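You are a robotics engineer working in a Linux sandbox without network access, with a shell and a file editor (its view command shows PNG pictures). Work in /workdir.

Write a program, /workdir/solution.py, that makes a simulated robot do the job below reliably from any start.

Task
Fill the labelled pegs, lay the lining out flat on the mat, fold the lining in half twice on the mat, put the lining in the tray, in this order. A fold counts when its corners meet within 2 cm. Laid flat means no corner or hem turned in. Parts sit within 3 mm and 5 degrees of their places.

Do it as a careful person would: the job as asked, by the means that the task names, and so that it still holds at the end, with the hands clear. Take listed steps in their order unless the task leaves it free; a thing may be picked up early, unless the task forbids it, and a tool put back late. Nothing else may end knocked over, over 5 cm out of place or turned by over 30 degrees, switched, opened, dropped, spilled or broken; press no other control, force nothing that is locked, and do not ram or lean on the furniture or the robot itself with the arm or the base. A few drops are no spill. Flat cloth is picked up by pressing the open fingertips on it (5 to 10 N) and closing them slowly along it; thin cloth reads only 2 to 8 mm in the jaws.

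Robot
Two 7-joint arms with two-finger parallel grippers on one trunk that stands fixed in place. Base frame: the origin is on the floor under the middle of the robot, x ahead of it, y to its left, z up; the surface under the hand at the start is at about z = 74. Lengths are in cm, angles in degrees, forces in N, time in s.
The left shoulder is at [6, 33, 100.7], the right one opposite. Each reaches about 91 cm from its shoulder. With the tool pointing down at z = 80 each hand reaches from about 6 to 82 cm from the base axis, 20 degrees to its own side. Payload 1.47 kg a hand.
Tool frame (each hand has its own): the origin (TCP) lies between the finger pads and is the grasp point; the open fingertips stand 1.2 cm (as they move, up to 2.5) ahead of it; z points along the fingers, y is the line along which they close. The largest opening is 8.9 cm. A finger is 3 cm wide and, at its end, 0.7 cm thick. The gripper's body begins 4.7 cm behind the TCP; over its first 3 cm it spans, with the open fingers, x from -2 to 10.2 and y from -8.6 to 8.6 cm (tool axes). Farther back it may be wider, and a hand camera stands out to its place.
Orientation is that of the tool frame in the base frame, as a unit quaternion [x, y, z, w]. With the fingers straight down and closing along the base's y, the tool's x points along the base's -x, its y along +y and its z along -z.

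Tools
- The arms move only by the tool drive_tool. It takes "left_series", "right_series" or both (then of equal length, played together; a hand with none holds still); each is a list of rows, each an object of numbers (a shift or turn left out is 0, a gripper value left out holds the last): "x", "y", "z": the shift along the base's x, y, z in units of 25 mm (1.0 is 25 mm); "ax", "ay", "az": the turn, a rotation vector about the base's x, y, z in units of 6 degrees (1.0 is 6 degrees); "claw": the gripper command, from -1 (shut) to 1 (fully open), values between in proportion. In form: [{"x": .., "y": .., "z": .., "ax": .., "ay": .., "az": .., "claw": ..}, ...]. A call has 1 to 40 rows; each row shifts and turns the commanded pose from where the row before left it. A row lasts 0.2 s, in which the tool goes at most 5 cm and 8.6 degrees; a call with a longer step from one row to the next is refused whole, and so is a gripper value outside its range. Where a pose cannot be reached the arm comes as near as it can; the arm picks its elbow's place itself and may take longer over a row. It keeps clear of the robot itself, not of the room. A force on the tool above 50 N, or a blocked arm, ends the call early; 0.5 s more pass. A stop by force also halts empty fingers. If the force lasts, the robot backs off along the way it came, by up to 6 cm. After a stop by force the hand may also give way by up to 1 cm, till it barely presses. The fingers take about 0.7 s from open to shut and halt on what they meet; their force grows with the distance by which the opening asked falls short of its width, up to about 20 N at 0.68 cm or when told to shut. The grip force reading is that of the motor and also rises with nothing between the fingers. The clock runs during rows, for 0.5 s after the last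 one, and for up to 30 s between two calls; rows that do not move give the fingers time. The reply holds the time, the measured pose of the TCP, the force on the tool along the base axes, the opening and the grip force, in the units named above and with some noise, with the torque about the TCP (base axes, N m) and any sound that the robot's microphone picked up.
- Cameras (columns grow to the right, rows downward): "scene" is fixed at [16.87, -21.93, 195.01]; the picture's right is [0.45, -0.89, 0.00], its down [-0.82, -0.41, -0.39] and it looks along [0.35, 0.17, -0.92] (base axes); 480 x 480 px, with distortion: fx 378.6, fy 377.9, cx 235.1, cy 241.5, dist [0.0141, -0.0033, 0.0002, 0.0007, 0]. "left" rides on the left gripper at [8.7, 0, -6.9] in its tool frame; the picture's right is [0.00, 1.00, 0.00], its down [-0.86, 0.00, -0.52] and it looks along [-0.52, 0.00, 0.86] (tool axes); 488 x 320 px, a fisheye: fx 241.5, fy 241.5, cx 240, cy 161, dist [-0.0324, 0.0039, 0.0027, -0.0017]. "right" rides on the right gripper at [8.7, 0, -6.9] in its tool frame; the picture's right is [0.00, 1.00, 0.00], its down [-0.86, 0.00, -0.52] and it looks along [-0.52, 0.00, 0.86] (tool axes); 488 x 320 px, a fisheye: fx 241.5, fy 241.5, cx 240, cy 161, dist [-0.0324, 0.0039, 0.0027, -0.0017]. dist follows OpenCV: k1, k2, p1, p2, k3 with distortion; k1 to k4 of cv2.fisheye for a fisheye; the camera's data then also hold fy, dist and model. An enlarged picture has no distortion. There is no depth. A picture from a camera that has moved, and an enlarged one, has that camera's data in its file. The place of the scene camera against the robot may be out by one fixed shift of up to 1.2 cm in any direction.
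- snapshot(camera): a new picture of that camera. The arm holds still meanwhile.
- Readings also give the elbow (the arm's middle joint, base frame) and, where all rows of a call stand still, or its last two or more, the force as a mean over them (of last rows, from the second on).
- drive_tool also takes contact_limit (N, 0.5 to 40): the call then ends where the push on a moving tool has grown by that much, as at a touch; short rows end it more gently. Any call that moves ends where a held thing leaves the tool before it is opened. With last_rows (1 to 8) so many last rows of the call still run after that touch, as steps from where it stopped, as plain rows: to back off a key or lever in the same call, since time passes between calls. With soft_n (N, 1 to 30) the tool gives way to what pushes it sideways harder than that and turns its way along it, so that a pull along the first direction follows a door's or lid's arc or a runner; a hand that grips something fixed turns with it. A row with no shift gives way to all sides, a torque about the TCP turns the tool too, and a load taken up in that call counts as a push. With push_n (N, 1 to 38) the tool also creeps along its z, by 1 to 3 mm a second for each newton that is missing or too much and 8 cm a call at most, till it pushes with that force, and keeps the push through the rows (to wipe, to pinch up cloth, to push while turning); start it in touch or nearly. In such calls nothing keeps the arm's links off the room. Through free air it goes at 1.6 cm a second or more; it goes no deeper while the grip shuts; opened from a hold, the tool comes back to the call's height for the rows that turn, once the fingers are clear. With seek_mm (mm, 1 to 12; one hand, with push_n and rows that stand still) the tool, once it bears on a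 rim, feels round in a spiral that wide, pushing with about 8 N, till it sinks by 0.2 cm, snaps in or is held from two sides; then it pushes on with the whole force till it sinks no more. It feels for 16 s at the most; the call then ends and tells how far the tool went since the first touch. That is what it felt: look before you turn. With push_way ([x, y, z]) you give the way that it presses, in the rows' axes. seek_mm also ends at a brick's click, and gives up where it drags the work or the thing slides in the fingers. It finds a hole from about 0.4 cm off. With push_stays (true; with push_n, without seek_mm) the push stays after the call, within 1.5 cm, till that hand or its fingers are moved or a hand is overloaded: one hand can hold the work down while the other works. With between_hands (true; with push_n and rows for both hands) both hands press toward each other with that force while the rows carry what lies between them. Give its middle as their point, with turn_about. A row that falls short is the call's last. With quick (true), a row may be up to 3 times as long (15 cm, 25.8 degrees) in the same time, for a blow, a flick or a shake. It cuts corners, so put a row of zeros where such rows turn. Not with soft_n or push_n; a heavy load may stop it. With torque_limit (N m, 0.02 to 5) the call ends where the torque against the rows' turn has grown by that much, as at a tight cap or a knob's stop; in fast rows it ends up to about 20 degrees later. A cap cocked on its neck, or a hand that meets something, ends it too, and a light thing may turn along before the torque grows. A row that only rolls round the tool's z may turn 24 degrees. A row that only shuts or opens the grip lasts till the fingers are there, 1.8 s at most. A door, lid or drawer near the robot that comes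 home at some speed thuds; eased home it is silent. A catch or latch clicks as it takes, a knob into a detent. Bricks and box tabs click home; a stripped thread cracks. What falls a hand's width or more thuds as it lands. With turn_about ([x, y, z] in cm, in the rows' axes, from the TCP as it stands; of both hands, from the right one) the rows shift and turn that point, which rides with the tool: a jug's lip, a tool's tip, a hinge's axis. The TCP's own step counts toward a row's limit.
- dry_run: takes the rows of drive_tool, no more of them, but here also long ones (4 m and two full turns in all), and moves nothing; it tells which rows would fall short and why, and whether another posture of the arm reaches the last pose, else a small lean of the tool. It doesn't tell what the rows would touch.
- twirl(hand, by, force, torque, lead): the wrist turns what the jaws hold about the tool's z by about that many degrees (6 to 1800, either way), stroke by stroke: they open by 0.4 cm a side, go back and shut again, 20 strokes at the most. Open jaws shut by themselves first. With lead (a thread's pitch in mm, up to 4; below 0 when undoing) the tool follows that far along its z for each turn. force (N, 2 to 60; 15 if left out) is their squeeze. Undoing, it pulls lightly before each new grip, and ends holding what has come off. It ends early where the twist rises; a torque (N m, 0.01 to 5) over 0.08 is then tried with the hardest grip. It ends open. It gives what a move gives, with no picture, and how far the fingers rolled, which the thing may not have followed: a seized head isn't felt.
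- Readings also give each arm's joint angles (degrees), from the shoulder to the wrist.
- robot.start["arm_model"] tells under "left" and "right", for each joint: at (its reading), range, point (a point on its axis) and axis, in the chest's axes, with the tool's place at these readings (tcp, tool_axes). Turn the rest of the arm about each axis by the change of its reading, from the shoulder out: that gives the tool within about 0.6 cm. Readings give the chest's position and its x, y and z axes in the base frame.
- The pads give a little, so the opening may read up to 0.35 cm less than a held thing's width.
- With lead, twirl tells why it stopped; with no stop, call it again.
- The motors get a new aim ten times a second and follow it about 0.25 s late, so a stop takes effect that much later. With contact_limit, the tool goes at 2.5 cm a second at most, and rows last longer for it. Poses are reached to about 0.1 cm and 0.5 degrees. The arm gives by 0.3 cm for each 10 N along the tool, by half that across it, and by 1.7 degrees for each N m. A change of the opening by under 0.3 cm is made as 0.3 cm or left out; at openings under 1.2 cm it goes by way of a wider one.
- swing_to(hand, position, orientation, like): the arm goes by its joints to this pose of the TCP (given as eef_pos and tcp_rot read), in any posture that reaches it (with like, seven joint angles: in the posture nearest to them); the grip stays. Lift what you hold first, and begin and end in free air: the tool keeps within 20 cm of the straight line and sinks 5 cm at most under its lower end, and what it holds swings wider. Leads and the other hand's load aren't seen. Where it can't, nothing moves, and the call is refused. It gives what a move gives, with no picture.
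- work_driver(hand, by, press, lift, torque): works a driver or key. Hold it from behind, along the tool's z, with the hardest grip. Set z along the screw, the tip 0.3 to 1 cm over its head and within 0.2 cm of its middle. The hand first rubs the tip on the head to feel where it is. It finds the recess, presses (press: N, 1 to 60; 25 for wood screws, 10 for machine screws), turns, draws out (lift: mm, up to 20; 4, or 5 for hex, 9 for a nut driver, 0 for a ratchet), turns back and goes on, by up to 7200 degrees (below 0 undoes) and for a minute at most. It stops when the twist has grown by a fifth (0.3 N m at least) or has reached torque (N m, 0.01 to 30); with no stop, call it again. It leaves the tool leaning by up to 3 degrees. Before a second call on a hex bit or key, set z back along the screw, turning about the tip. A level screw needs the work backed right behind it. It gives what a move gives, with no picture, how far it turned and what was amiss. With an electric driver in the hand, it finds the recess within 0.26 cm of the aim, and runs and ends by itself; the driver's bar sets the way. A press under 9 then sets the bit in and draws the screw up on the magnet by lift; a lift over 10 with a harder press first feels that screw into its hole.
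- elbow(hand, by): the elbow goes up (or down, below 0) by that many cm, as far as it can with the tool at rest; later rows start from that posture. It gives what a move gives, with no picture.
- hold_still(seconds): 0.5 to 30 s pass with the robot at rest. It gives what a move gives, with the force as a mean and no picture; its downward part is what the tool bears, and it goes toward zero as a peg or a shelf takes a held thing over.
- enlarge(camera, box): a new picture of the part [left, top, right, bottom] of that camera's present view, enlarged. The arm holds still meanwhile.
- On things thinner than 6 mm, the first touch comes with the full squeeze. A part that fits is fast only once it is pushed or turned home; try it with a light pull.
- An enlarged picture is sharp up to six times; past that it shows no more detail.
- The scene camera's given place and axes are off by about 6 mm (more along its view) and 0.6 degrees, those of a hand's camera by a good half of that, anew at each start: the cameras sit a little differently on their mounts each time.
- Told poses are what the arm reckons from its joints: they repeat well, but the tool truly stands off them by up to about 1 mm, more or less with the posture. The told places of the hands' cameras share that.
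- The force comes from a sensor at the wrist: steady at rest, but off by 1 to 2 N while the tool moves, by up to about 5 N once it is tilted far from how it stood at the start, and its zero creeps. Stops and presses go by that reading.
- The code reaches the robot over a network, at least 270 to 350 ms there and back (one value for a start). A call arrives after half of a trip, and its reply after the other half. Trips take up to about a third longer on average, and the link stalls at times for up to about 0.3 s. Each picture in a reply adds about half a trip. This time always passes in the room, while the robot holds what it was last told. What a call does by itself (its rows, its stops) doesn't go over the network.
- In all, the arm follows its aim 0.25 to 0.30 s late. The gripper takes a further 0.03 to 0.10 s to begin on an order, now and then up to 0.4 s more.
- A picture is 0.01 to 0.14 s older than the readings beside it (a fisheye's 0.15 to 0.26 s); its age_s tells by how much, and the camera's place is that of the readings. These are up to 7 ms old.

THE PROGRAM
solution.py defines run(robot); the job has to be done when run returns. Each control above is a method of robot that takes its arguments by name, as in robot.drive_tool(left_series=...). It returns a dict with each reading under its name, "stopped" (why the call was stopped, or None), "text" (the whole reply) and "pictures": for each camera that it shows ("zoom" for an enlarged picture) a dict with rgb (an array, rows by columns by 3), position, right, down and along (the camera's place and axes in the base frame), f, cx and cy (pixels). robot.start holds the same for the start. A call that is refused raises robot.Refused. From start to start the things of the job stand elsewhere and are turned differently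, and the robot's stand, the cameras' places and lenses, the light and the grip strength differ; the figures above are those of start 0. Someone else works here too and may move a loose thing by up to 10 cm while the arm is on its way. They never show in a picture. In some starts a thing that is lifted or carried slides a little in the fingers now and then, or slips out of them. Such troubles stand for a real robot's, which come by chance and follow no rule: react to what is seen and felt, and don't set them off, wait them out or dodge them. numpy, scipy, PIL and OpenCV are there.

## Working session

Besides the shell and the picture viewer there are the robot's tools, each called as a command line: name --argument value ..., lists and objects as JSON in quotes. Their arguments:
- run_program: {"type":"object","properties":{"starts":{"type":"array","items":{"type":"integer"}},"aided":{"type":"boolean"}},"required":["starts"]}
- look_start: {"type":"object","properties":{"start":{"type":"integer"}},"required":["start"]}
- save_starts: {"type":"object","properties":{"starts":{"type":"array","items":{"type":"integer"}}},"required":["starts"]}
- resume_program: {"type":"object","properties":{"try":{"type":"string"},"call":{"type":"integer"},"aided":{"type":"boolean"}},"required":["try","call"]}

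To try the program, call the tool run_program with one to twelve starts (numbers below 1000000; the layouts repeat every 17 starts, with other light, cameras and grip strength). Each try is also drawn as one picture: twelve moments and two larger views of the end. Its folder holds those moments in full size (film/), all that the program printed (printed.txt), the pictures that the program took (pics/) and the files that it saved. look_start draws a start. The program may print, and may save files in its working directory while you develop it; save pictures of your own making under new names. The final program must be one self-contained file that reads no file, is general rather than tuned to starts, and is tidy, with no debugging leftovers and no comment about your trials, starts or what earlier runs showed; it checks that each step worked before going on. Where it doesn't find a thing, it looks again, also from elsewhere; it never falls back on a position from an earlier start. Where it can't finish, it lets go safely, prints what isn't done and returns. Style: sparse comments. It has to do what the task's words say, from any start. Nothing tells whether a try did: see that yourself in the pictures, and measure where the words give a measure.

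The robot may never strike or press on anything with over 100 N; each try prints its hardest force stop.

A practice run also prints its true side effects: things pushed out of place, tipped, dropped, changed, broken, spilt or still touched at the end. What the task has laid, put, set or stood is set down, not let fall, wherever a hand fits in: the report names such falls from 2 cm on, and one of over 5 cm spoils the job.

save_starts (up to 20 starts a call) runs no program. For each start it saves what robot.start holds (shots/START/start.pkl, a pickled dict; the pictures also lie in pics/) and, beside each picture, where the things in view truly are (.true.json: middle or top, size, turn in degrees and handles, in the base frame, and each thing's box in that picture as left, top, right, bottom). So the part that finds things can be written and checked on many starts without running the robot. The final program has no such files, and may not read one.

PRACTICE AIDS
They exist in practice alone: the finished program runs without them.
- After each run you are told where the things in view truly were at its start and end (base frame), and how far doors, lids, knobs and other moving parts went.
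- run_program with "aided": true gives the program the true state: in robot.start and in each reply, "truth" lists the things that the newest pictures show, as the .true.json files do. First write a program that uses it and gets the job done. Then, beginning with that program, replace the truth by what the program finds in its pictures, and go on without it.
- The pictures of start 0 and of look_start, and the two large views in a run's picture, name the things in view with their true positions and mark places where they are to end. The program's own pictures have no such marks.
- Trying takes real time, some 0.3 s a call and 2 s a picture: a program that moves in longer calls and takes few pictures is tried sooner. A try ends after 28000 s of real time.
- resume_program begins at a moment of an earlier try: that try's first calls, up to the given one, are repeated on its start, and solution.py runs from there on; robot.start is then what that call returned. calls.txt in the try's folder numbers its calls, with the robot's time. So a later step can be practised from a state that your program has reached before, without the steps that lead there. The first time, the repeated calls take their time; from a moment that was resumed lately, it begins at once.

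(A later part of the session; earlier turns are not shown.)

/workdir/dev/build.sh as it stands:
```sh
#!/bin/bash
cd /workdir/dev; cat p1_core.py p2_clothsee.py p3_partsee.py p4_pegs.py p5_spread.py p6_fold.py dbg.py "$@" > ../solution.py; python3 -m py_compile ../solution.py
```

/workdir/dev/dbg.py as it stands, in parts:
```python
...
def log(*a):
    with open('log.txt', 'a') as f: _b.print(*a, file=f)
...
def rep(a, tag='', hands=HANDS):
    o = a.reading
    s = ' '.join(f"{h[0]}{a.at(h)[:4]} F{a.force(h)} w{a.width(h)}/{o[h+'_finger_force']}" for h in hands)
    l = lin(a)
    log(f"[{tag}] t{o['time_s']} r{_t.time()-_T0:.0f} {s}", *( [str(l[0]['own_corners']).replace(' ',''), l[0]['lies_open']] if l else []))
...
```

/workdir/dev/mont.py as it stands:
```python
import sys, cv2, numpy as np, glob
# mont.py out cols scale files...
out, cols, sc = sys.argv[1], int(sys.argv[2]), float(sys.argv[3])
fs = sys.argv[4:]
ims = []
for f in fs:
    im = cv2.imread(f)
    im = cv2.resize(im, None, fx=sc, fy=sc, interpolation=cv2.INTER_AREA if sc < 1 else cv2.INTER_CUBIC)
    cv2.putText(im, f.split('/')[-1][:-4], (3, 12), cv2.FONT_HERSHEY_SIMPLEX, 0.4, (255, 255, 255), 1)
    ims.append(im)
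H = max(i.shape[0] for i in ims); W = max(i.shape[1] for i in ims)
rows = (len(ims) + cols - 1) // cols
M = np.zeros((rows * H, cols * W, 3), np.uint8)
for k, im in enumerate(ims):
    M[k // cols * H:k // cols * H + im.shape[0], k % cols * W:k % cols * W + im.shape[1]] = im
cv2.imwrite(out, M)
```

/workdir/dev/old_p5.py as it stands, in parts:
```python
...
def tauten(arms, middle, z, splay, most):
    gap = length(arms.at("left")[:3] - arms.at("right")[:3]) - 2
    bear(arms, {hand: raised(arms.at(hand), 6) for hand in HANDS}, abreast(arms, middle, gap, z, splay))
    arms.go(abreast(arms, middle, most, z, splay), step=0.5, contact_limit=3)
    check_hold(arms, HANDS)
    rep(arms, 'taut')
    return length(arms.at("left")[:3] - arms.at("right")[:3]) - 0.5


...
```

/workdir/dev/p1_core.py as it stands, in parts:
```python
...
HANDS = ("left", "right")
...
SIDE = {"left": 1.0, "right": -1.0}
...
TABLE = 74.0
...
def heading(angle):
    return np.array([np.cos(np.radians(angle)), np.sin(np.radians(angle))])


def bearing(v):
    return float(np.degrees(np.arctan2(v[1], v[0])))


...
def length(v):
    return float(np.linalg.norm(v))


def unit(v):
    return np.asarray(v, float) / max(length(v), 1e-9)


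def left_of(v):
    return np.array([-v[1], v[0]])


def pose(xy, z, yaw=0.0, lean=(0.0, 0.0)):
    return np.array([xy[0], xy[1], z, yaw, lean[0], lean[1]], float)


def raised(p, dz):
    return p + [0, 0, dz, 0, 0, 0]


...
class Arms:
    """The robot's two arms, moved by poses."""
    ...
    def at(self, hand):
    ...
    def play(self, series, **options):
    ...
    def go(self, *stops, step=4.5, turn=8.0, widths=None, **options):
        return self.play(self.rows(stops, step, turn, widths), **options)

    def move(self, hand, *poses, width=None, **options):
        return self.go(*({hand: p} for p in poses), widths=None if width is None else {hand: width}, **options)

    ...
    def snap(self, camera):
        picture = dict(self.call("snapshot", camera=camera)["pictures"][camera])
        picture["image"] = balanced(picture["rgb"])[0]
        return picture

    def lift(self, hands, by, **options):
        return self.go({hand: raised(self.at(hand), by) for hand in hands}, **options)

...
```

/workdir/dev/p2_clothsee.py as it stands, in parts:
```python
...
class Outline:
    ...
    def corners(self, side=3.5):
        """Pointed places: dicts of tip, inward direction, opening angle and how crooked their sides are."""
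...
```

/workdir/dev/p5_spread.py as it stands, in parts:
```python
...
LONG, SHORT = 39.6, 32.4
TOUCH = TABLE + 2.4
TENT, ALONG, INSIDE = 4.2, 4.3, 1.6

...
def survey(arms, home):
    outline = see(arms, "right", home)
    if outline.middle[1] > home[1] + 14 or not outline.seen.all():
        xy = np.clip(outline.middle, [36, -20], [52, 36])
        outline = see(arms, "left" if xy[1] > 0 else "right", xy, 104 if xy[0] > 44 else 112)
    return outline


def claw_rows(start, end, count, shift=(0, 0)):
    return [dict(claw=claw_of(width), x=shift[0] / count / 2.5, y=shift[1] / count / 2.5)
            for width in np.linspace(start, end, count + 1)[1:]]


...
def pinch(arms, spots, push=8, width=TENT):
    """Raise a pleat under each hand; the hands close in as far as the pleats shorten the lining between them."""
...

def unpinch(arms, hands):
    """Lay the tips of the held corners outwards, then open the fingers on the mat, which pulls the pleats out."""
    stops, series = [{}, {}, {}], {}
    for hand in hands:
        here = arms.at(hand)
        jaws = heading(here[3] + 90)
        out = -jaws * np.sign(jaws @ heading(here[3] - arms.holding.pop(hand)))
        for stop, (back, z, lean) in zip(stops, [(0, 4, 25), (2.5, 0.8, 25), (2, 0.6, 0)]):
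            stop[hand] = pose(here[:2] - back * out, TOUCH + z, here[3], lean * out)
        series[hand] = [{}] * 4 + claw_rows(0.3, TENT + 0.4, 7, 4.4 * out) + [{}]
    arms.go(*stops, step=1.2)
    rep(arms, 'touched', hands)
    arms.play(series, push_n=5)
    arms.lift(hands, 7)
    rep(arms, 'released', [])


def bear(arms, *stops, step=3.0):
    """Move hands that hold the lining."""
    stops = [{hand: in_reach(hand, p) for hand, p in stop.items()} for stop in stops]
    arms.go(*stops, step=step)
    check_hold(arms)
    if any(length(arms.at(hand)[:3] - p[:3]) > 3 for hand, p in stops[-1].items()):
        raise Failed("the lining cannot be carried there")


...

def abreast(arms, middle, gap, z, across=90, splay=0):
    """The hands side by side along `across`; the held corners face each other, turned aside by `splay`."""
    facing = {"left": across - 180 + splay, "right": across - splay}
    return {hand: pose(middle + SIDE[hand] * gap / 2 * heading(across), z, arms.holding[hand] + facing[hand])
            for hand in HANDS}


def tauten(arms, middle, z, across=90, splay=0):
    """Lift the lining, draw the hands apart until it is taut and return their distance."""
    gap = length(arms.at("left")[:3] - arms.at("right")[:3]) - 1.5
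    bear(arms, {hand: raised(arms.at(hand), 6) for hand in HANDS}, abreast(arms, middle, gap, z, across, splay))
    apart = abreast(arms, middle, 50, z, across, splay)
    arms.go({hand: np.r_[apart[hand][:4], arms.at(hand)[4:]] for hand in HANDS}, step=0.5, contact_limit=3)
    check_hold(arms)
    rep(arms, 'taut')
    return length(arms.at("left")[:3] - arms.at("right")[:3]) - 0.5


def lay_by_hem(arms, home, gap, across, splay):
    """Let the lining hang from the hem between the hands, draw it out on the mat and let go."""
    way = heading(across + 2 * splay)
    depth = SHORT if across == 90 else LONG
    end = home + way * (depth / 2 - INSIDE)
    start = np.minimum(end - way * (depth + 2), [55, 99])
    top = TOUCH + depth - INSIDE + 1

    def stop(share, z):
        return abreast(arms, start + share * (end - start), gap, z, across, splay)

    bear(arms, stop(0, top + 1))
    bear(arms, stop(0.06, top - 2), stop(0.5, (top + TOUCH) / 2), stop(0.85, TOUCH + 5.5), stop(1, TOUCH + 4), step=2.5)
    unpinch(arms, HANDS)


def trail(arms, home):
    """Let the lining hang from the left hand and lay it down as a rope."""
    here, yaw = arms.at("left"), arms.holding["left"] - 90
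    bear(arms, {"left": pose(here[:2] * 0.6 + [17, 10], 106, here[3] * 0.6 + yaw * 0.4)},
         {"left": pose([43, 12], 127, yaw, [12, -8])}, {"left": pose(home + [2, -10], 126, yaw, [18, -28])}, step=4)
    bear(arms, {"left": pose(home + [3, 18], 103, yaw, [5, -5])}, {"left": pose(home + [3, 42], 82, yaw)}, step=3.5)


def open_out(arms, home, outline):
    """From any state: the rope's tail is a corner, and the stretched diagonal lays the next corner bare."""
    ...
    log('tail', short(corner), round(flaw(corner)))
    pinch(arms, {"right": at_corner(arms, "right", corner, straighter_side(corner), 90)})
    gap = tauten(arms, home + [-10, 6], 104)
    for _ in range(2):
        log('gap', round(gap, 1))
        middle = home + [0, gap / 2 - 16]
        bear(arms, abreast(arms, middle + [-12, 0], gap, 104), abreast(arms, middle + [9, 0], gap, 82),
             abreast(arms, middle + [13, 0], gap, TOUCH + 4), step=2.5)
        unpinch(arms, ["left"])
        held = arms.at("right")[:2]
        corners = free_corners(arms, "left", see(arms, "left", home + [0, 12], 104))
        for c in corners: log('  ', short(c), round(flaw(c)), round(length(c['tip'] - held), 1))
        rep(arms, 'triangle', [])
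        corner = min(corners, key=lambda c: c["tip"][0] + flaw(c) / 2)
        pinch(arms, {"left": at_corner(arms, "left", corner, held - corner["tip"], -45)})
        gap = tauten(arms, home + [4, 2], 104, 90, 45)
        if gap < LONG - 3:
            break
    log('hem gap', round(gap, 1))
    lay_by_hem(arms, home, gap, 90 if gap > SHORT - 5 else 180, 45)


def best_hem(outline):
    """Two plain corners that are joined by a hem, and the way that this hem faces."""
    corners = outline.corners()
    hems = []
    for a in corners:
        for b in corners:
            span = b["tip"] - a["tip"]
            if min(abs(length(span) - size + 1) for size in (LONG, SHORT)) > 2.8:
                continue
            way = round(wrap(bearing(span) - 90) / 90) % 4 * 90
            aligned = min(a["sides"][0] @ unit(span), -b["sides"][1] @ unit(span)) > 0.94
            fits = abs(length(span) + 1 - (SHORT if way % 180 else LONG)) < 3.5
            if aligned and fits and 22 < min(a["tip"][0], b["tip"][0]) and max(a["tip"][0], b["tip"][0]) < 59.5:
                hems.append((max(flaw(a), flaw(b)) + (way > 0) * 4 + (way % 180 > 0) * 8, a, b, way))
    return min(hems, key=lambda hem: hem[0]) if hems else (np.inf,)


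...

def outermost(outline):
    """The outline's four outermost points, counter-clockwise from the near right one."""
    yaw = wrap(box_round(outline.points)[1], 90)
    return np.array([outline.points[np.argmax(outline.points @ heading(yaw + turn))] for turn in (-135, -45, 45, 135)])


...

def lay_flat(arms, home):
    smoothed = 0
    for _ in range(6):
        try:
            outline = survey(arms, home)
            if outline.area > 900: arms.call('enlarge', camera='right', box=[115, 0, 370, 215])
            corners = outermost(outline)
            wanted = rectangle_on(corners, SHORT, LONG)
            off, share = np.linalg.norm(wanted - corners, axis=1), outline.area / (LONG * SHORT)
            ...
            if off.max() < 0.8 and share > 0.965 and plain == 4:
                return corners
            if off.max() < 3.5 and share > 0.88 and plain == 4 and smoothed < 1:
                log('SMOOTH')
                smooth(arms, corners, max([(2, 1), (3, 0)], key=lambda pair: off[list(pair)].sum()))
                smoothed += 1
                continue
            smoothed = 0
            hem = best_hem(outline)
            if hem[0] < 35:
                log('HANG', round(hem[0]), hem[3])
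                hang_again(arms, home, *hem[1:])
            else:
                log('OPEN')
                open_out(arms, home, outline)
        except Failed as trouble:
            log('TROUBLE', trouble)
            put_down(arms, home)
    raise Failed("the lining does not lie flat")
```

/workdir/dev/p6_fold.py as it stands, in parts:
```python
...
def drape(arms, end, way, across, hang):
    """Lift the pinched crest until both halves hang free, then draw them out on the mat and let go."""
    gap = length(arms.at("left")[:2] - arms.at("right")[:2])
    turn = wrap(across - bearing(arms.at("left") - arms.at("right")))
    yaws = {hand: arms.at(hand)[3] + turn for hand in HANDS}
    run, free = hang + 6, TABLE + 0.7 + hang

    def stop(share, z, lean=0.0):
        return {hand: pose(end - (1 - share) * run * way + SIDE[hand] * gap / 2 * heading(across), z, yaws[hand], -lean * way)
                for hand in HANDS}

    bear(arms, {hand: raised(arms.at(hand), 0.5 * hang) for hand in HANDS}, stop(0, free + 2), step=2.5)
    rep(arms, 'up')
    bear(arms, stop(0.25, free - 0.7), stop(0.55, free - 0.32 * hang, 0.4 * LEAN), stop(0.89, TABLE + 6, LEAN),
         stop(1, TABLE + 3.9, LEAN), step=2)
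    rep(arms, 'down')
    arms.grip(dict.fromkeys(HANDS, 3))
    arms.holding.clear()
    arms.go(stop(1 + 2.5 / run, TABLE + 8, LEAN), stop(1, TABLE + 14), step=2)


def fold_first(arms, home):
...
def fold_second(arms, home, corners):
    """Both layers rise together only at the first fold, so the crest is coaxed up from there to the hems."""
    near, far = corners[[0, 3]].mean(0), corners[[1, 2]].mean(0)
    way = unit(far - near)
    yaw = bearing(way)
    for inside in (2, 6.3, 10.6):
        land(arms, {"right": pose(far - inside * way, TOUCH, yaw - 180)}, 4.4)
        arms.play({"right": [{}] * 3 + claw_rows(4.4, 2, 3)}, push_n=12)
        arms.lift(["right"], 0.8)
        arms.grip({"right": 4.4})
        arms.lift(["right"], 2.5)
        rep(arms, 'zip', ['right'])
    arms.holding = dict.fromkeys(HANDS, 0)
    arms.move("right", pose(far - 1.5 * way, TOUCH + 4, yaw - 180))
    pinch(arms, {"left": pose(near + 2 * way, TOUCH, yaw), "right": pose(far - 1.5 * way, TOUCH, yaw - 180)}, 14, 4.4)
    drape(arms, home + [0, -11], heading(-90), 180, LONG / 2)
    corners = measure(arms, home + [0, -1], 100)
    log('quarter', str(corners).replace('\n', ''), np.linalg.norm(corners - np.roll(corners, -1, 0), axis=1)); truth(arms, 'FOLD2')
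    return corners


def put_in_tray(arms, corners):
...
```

```bash
cd /workdir; tail -5 runs/049_start4/log.txt | cut -c1-200; tail -32 runs/049_start4/calls.txt | tr '\n' ';'; ls runs/049_start4/film runs/049_start3/film; python3 dev/mont.py tmp/m.png 3 1.0 $(ls runs/049_start4/pics/*scene.png | tail -1) $(ls runs/049_start3/pics/*scene.png | tail -1) $(ls runs/049_start4/film/* | tail -1)
```

```text
[zip] t445.6 r607 r[  44.6    3.7   79.2 -181.3] F[-0.4  0.   0. ] w4.45/0.0 [[32.0,23.5,74.2],[32.2,-15.9,74.3],[32.6,-15.8,74.1],[32.2,23.7,74.1]] 0.5
[zip] t455.5 r634 r[  40.5    3.7   79.2 -181. ] F[0.1 0.2 0. ] w4.35/0.1 [[32.5,23.1,74.3],[32.6,-15.8,74.3],[32.9,-15.7,74.1],[32.5,23.3,74.1]] 0.49
[zip] t465.5 r664 r[  36.1    3.9   79.3 -181.6] F[-0.2 -0.1  0.3] w4.35/0.1 [[32.4,22.1,74.3],[32.6,-14.7,74.3],[32.9,-14.7,74.1],[32.5,22.3,74.1]] 0.46
   !! 468.9 left hand out of reach, approached as far as the arm can: row 5 (row 5: the arm would meet the other arm; short by 1.8 cm and 1.0 degrees)
FAILED the lining is out of reach
193 402.2 s drive_tool;194 406.4 s drive_tool;195 408.5 s drive_tool;196 411.6 s drive_tool;197 415.8 s drive_tool;198 417.6 s drive_tool;199 420.2 s drive_tool;200 427.9 s drive_tool;201 428.3 s snapshot;202 434.0 s drive_tool;203 434.4 s snapshot;204 437.2 s drive_tool;205 439.1 s drive_tool;206 441.8 s drive_tool;207 442.9 s drive_tool;208 444.4 s drive_tool;209 445.6 s drive_tool;210 446.9 s drive_tool;211 448.8 s drive_tool;212 451.5 s drive_tool;213 452.6 s drive_tool;214 454.4 s drive_tool;215 455.5 s drive_tool;216 457.0 s drive_tool;217 458.9 s drive_tool;218 461.6 s drive_tool;219 462.7 s drive_tool;220 464.4 s drive_tool;221 465.5 s drive_tool;222 467.0 s drive_tool;223 468.9 s drive_tool;224 469.3 s snapshot;runs/049_start3/film:
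00_0s.png
01_24s.png
02_49s.png
03_76s.png
04_101s.png
05_129s.png
06_172s.png
07_217s.png
08_270s.png
09_336s.png
10_419s.png
11_479s.png

runs/049_start4/film:
00_0s.png
01_26s.png
02_49s.png
03_74s.png
04_98s.png
05_127s.png
06_159s.png
07_202s.png
08_253s.png
09_319s.png
10_400s.png
11_470s.png
```

View /workdir/tmp/m.png

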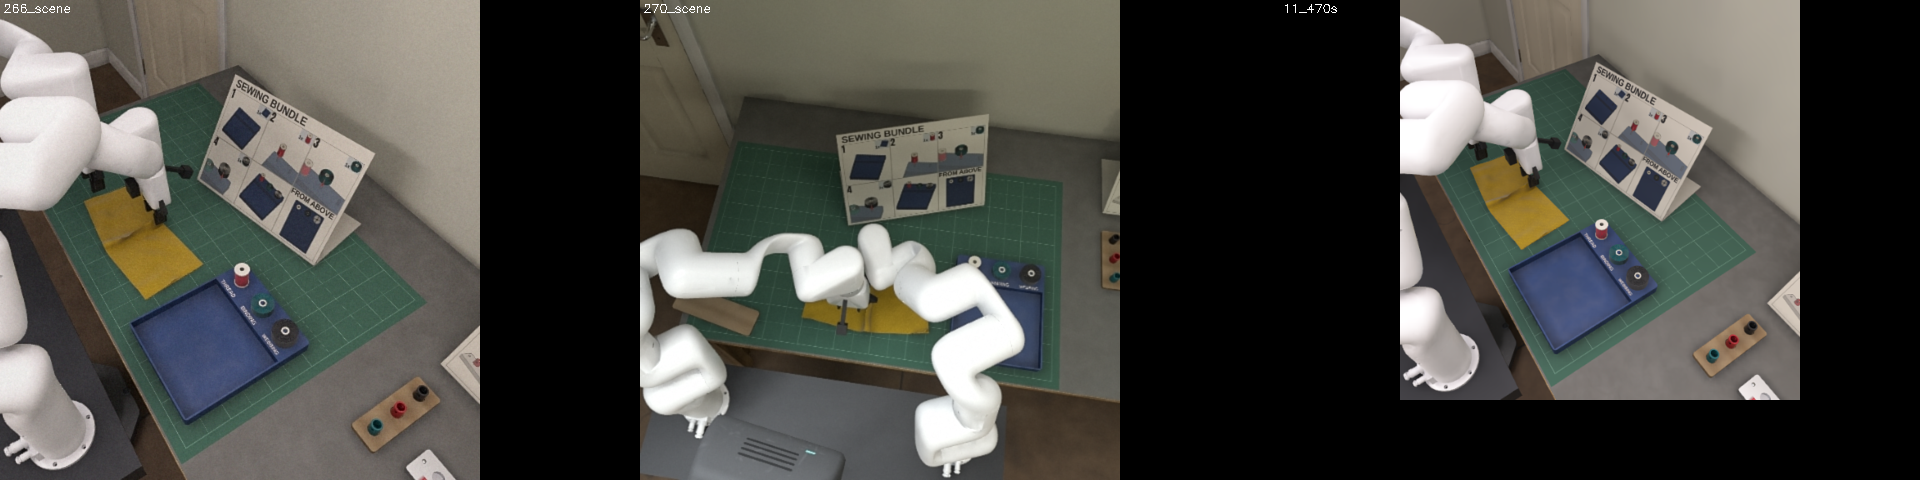

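```bash
cd /workdir/dev
python3 - <<'E'
s=open('p5_spread.py').read()
def sub(a,b):
    global s
    assert s.count(a)==1,(s.count(a),a)
    s=s.replace(a,b)
a=s.index('def unpinch'); b=s.index('def bear')
s=s[:a]+'''def unpinch(arms, outward, lean=0.0):
    """Lay the short ends outwards, then open the fingers on the mat, which pulls the pleats out."""
    stops, series = [{}, {}, {}], {}
    for hand, out in outward.items():
        here = arms.at(hand)
        for stop, (back, z, tilt) in zip(stops, [(0, 5, lean), (3, 0.9, lean), (2.5, 0.6, 0)]):
            stop[hand] = pose(here[:2] - back * out, TOUCH + z, here[3], tilt * out)
        series[hand] = [{}] * 4 + claw_rows(0.3, TENT + 0.4, 7, 4.8 * out) + [{}]
        del arms.holding[hand]
    arms.go(*stops, step=1.2)
    rep(arms, 'touched', outward)
    arms.play(series, push_n=5)
    arms.lift(outward, 7)
    rep(arms, 'released', [])


def tip_ways(arms, hands):
    """For each of these hands, the way along its jaws on which the tip of its corner lies."""
    jaws = {hand: heading(arms.at(hand)[3] + 90) for hand in hands}
    return {hand: -way * np.sign(way @ heading(arms.at(hand)[3] - arms.holding[hand])) for hand, way in jaws.items()}


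'''+s[b:]
a=s.index('def lay_by_hem'); b=s.index('def trail')
s=s[:a]+'''def lay_by_hem(arms, home, gap):
    """Let the lining hang from the hem between the hands, draw it out towards the robot and let go."""
    top = TOUCH + (SHORT if gap > SHORT - 5 else LONG) - INSIDE

    def stop(x, z):
        return abreast(arms, home + [x, 0], gap, z, 45)

    bear(arms, stop(15, top + 2))
    bear(arms, stop(13, top - 1), stop(1, (top + TOUCH) / 2), stop(-9, TOUCH + 6), stop(-12.5, TOUCH + 5), step=2.5)
    unpinch(arms, tip_ways(arms, HANDS))


'''+s[b:]
sub('''def abreast(arms, middle, gap, z, across=90, splay=0):
    """The hands side by side along `across`; the held corners face each other, turned aside by `splay`."""
    facing = {"left": across - 180 + splay, "right": across - splay}
    return {hand: pose(middle + SIDE[hand] * gap / 2 * heading(across), z, arms.holding[hand] + facing[hand])
            for hand in HANDS}
''','''def abreast(arms, middle, gap, z, splay=0):
    """The hands side by side; the held corners face each other, turned away from the robot by `splay`."""
    return {hand: pose(middle + [0, SIDE[hand] * gap / 2], z, arms.holding[hand] - SIDE[hand] * (90 - splay))
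            for hand in HANDS}
''')
sub("def tauten(arms, middle, z, across=90, splay=0):","def tauten(arms, middle, z, splay=0):")
sub("abreast(arms, middle, gap, z, across, splay))","abreast(arms, middle, gap, z, splay))")
sub("abreast(arms, middle, 50, z, across, splay)","abreast(arms, middle, 50, z, splay)")
sub("104, 90, 45)","104, 45)")
sub("lay_by_hem(arms, home, gap, 90 if gap > SHORT - 5 else 180, 45)","lay_by_hem(arms, home, gap)")
sub('unpinch(arms, ["left"])','unpinch(arms, tip_ways(arms, ["left"]))')
a=s.index('def best_hem'); b=s.index('def outermost')
s=s[:a]+'''def comb(arms, home, right, left):
    """Take the lining by a pleat along the far hem between these corners and draw it up over the table's edge."""
    along = unit(left - right)
    inward = 4.9 * left_of(along)
    arms.holding = dict.fromkeys(HANDS, 0)
    pinch(arms, {"left": pose(left - 4 * along + inward, TOUCH, bearing(along) + 180),
                 "right": pose(right + 4 * along + inward, TOUCH, bearing(along) - 180)})
    gap = length(arms.at("left")[:2] - arms.at("right")[:2])

    def stop(x, z):
        return {hand: pose([x, home[1] + SIDE[hand] * gap / 2], z, 90 + 180 * SIDE[hand]) for hand in HANDS}

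    bear(arms, {hand: raised(arms.at(hand), 12) for hand in HANDS}, stop(36, 106), stop(BRINK - 2.5, 106))
    rep(arms, 'hang')
    bear(arms, stop(BRINK - 2.5, 90))
    rep(arms, 'low')
    bear(arms, stop(28, 86), stop(40, 83), stop(home[0] + SHORT / 2 - 7, TOUCH + 5), step=2)
    rep(arms, 'drawn')
    unpinch(arms, dict.fromkeys(HANDS, heading(0)), 25)


'''+s[b:]
sub("TOUCH = TABLE + 2.4\n","TOUCH, BRINK = TABLE + 2.4, 21.5\n")
a=s.index("            hem = best_hem(outline)"); b=s.index("        except Failed as trouble:\n            log('TROUBLE', trouble)\n            put_down")
s=s[:a]+'''            hem = far_hem(outline, corners)
            if hem:
                log('COMB')
                comb(arms, home, *corners[1:3])
            else:
                log('OPEN')
                open_out(arms, home, outline)
'''+s[b:]
sub("def lay_flat","""def far_hem(outline, corners):
    span = corners[2] - corners[1]
    marks = corners[1] + np.linspace(0.15, 0.85, 8)[:, None] * span
    straight = np.linalg.norm(outline.points - marks[:, None], axis=2).min(1).max() < 1.5
    return straight and outline.area > 0.65 * LONG * SHORT and length(span) > SHORT + 1.5 and abs(bearing(span) - 90) < 30


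def lay_flat""")
open('p5_spread.py','w').write(s)

s=open('p6_fold.py').read()
sub('''    yaws = {hand: arms.at(hand)[3] + turn for hand in HANDS}
''','''    yaws = {hand: arms.at(hand)[3] + turn for hand in HANDS}
    aside = {hand: (arms.at(hand)[4:] @ heading(across)) * heading(across) for hand in HANDS}
''')
sub("z, yaws[hand], -lean * way)","z, yaws[hand],\n                           aside[hand] - lean * way)")
sub('''    arms.move("right", pose(far - 1.5 * way, TOUCH + 4, yaw - 180))
    pinch(arms, {"left": pose(near + 2 * way, TOUCH, yaw), "right": pose(far - 1.5 * way, TOUCH, yaw - 180)}, 14, 4.4)
''','''    spots = {"left": pose(near + 2.5 * way, TOUCH, yaw), "right": pose(far - 1.5 * way, TOUCH + 0.2, yaw - 180, -15 * way)}
    arms.move("right", raised(spots["right"], 4))
    pinch(arms, spots, 14, 4.4)
''')
open('p6_fold.py','w').write(s)
E
cat > e32.py <<'E'
def run(robot):
    a = Arms(robot)
    home = np.array([40.0, 4.5])
    try:
        log('CLOTH', a.reading['time_s'])
        c = outermost(survey(a, home))
        comb(a, home, *c[1:3])
        lay_flat(a, home)
        put_in_tray(a, fold_second(a, home, fold_first(a, home)))
    except Failed as e:
        log('FAILED', e)
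        print('FAILED', e)
        a.snap('scene')
    print(a.reading['time_s'], round(_t.time()-_T0))
E
./build.sh e32.py; grep -n snapshot ../runs/049_start4/calls.txt | tail -8
```

```text
166:166 336.0 s snapshot
179:179 370.1 s snapshot
186:186 383.5 s snapshot
189:189 385.7 s snapshot
191:191 391.8 s snapshot
201:201 428.3 s snapshot
203:203 434.4 s snapshot
224:224 469.3 s snapshot
```

```bash
cd /workdir; wc -l dev/*.py; ls runs | tail -30
```

```text
    67 dev/base0.py
    29 dev/dbg.py
    19 dev/e1.py
    12 dev/e10.py
    26 dev/e11.py
    41 dev/e12.py
    19 dev/e13.py
    22 dev/e14.py
    21 dev/e15.py
    34 dev/e16.py
    23 dev/e17.py
    31 dev/e18.py
    30 dev/e19.py
    22 dev/e2.py
    28 dev/e20.py
    40 dev/e21.py
    59 dev/e22.py
    16 dev/e23.py
    25 dev/e24.py
    17 dev/e25.py
     7 dev/e26.py
    20 dev/e27.py
    11 dev/e28.py
    18 dev/e29.py
   113 dev/e3.py
    15 dev/e30.py
    12 dev/e31.py
    14 dev/e32.py
    20 dev/e4.py
    21 dev/e5.py
    28 dev/e6.py
    27 dev/e7.py
    34 dev/e8.py
    39 dev/e9.py
    84 dev/lib3.py
    48 dev/lib5.py
    16 dev/mont.py
    10 dev/off.py
   158 dev/old_p5.py
   227 dev/p1_core.py
    94 dev/p2_clothsee.py
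   133 dev/p3_partsee.py
   209 dev/p4_pegs.py
   328 dev/p5_spread.py
    99 dev/p6_fold.py
    22 dev/t1.py
    21 dev/t2.py
    13 dev/t3.py
  2422 total
044_start2
044_start4
044_start5
044_start6
044_start7
044_start8
044_start9
045_start5
046_start7
047_start0
047_start1
047_start11
047_start12
047_start3
047_start4
047_start5
047_start7
047_start8
047_start9
048_start3
049_start0
049_start1
049_start11
049_start12
049_start3
049_start4
049_start5
049_start7
049_start8
049_start9
```

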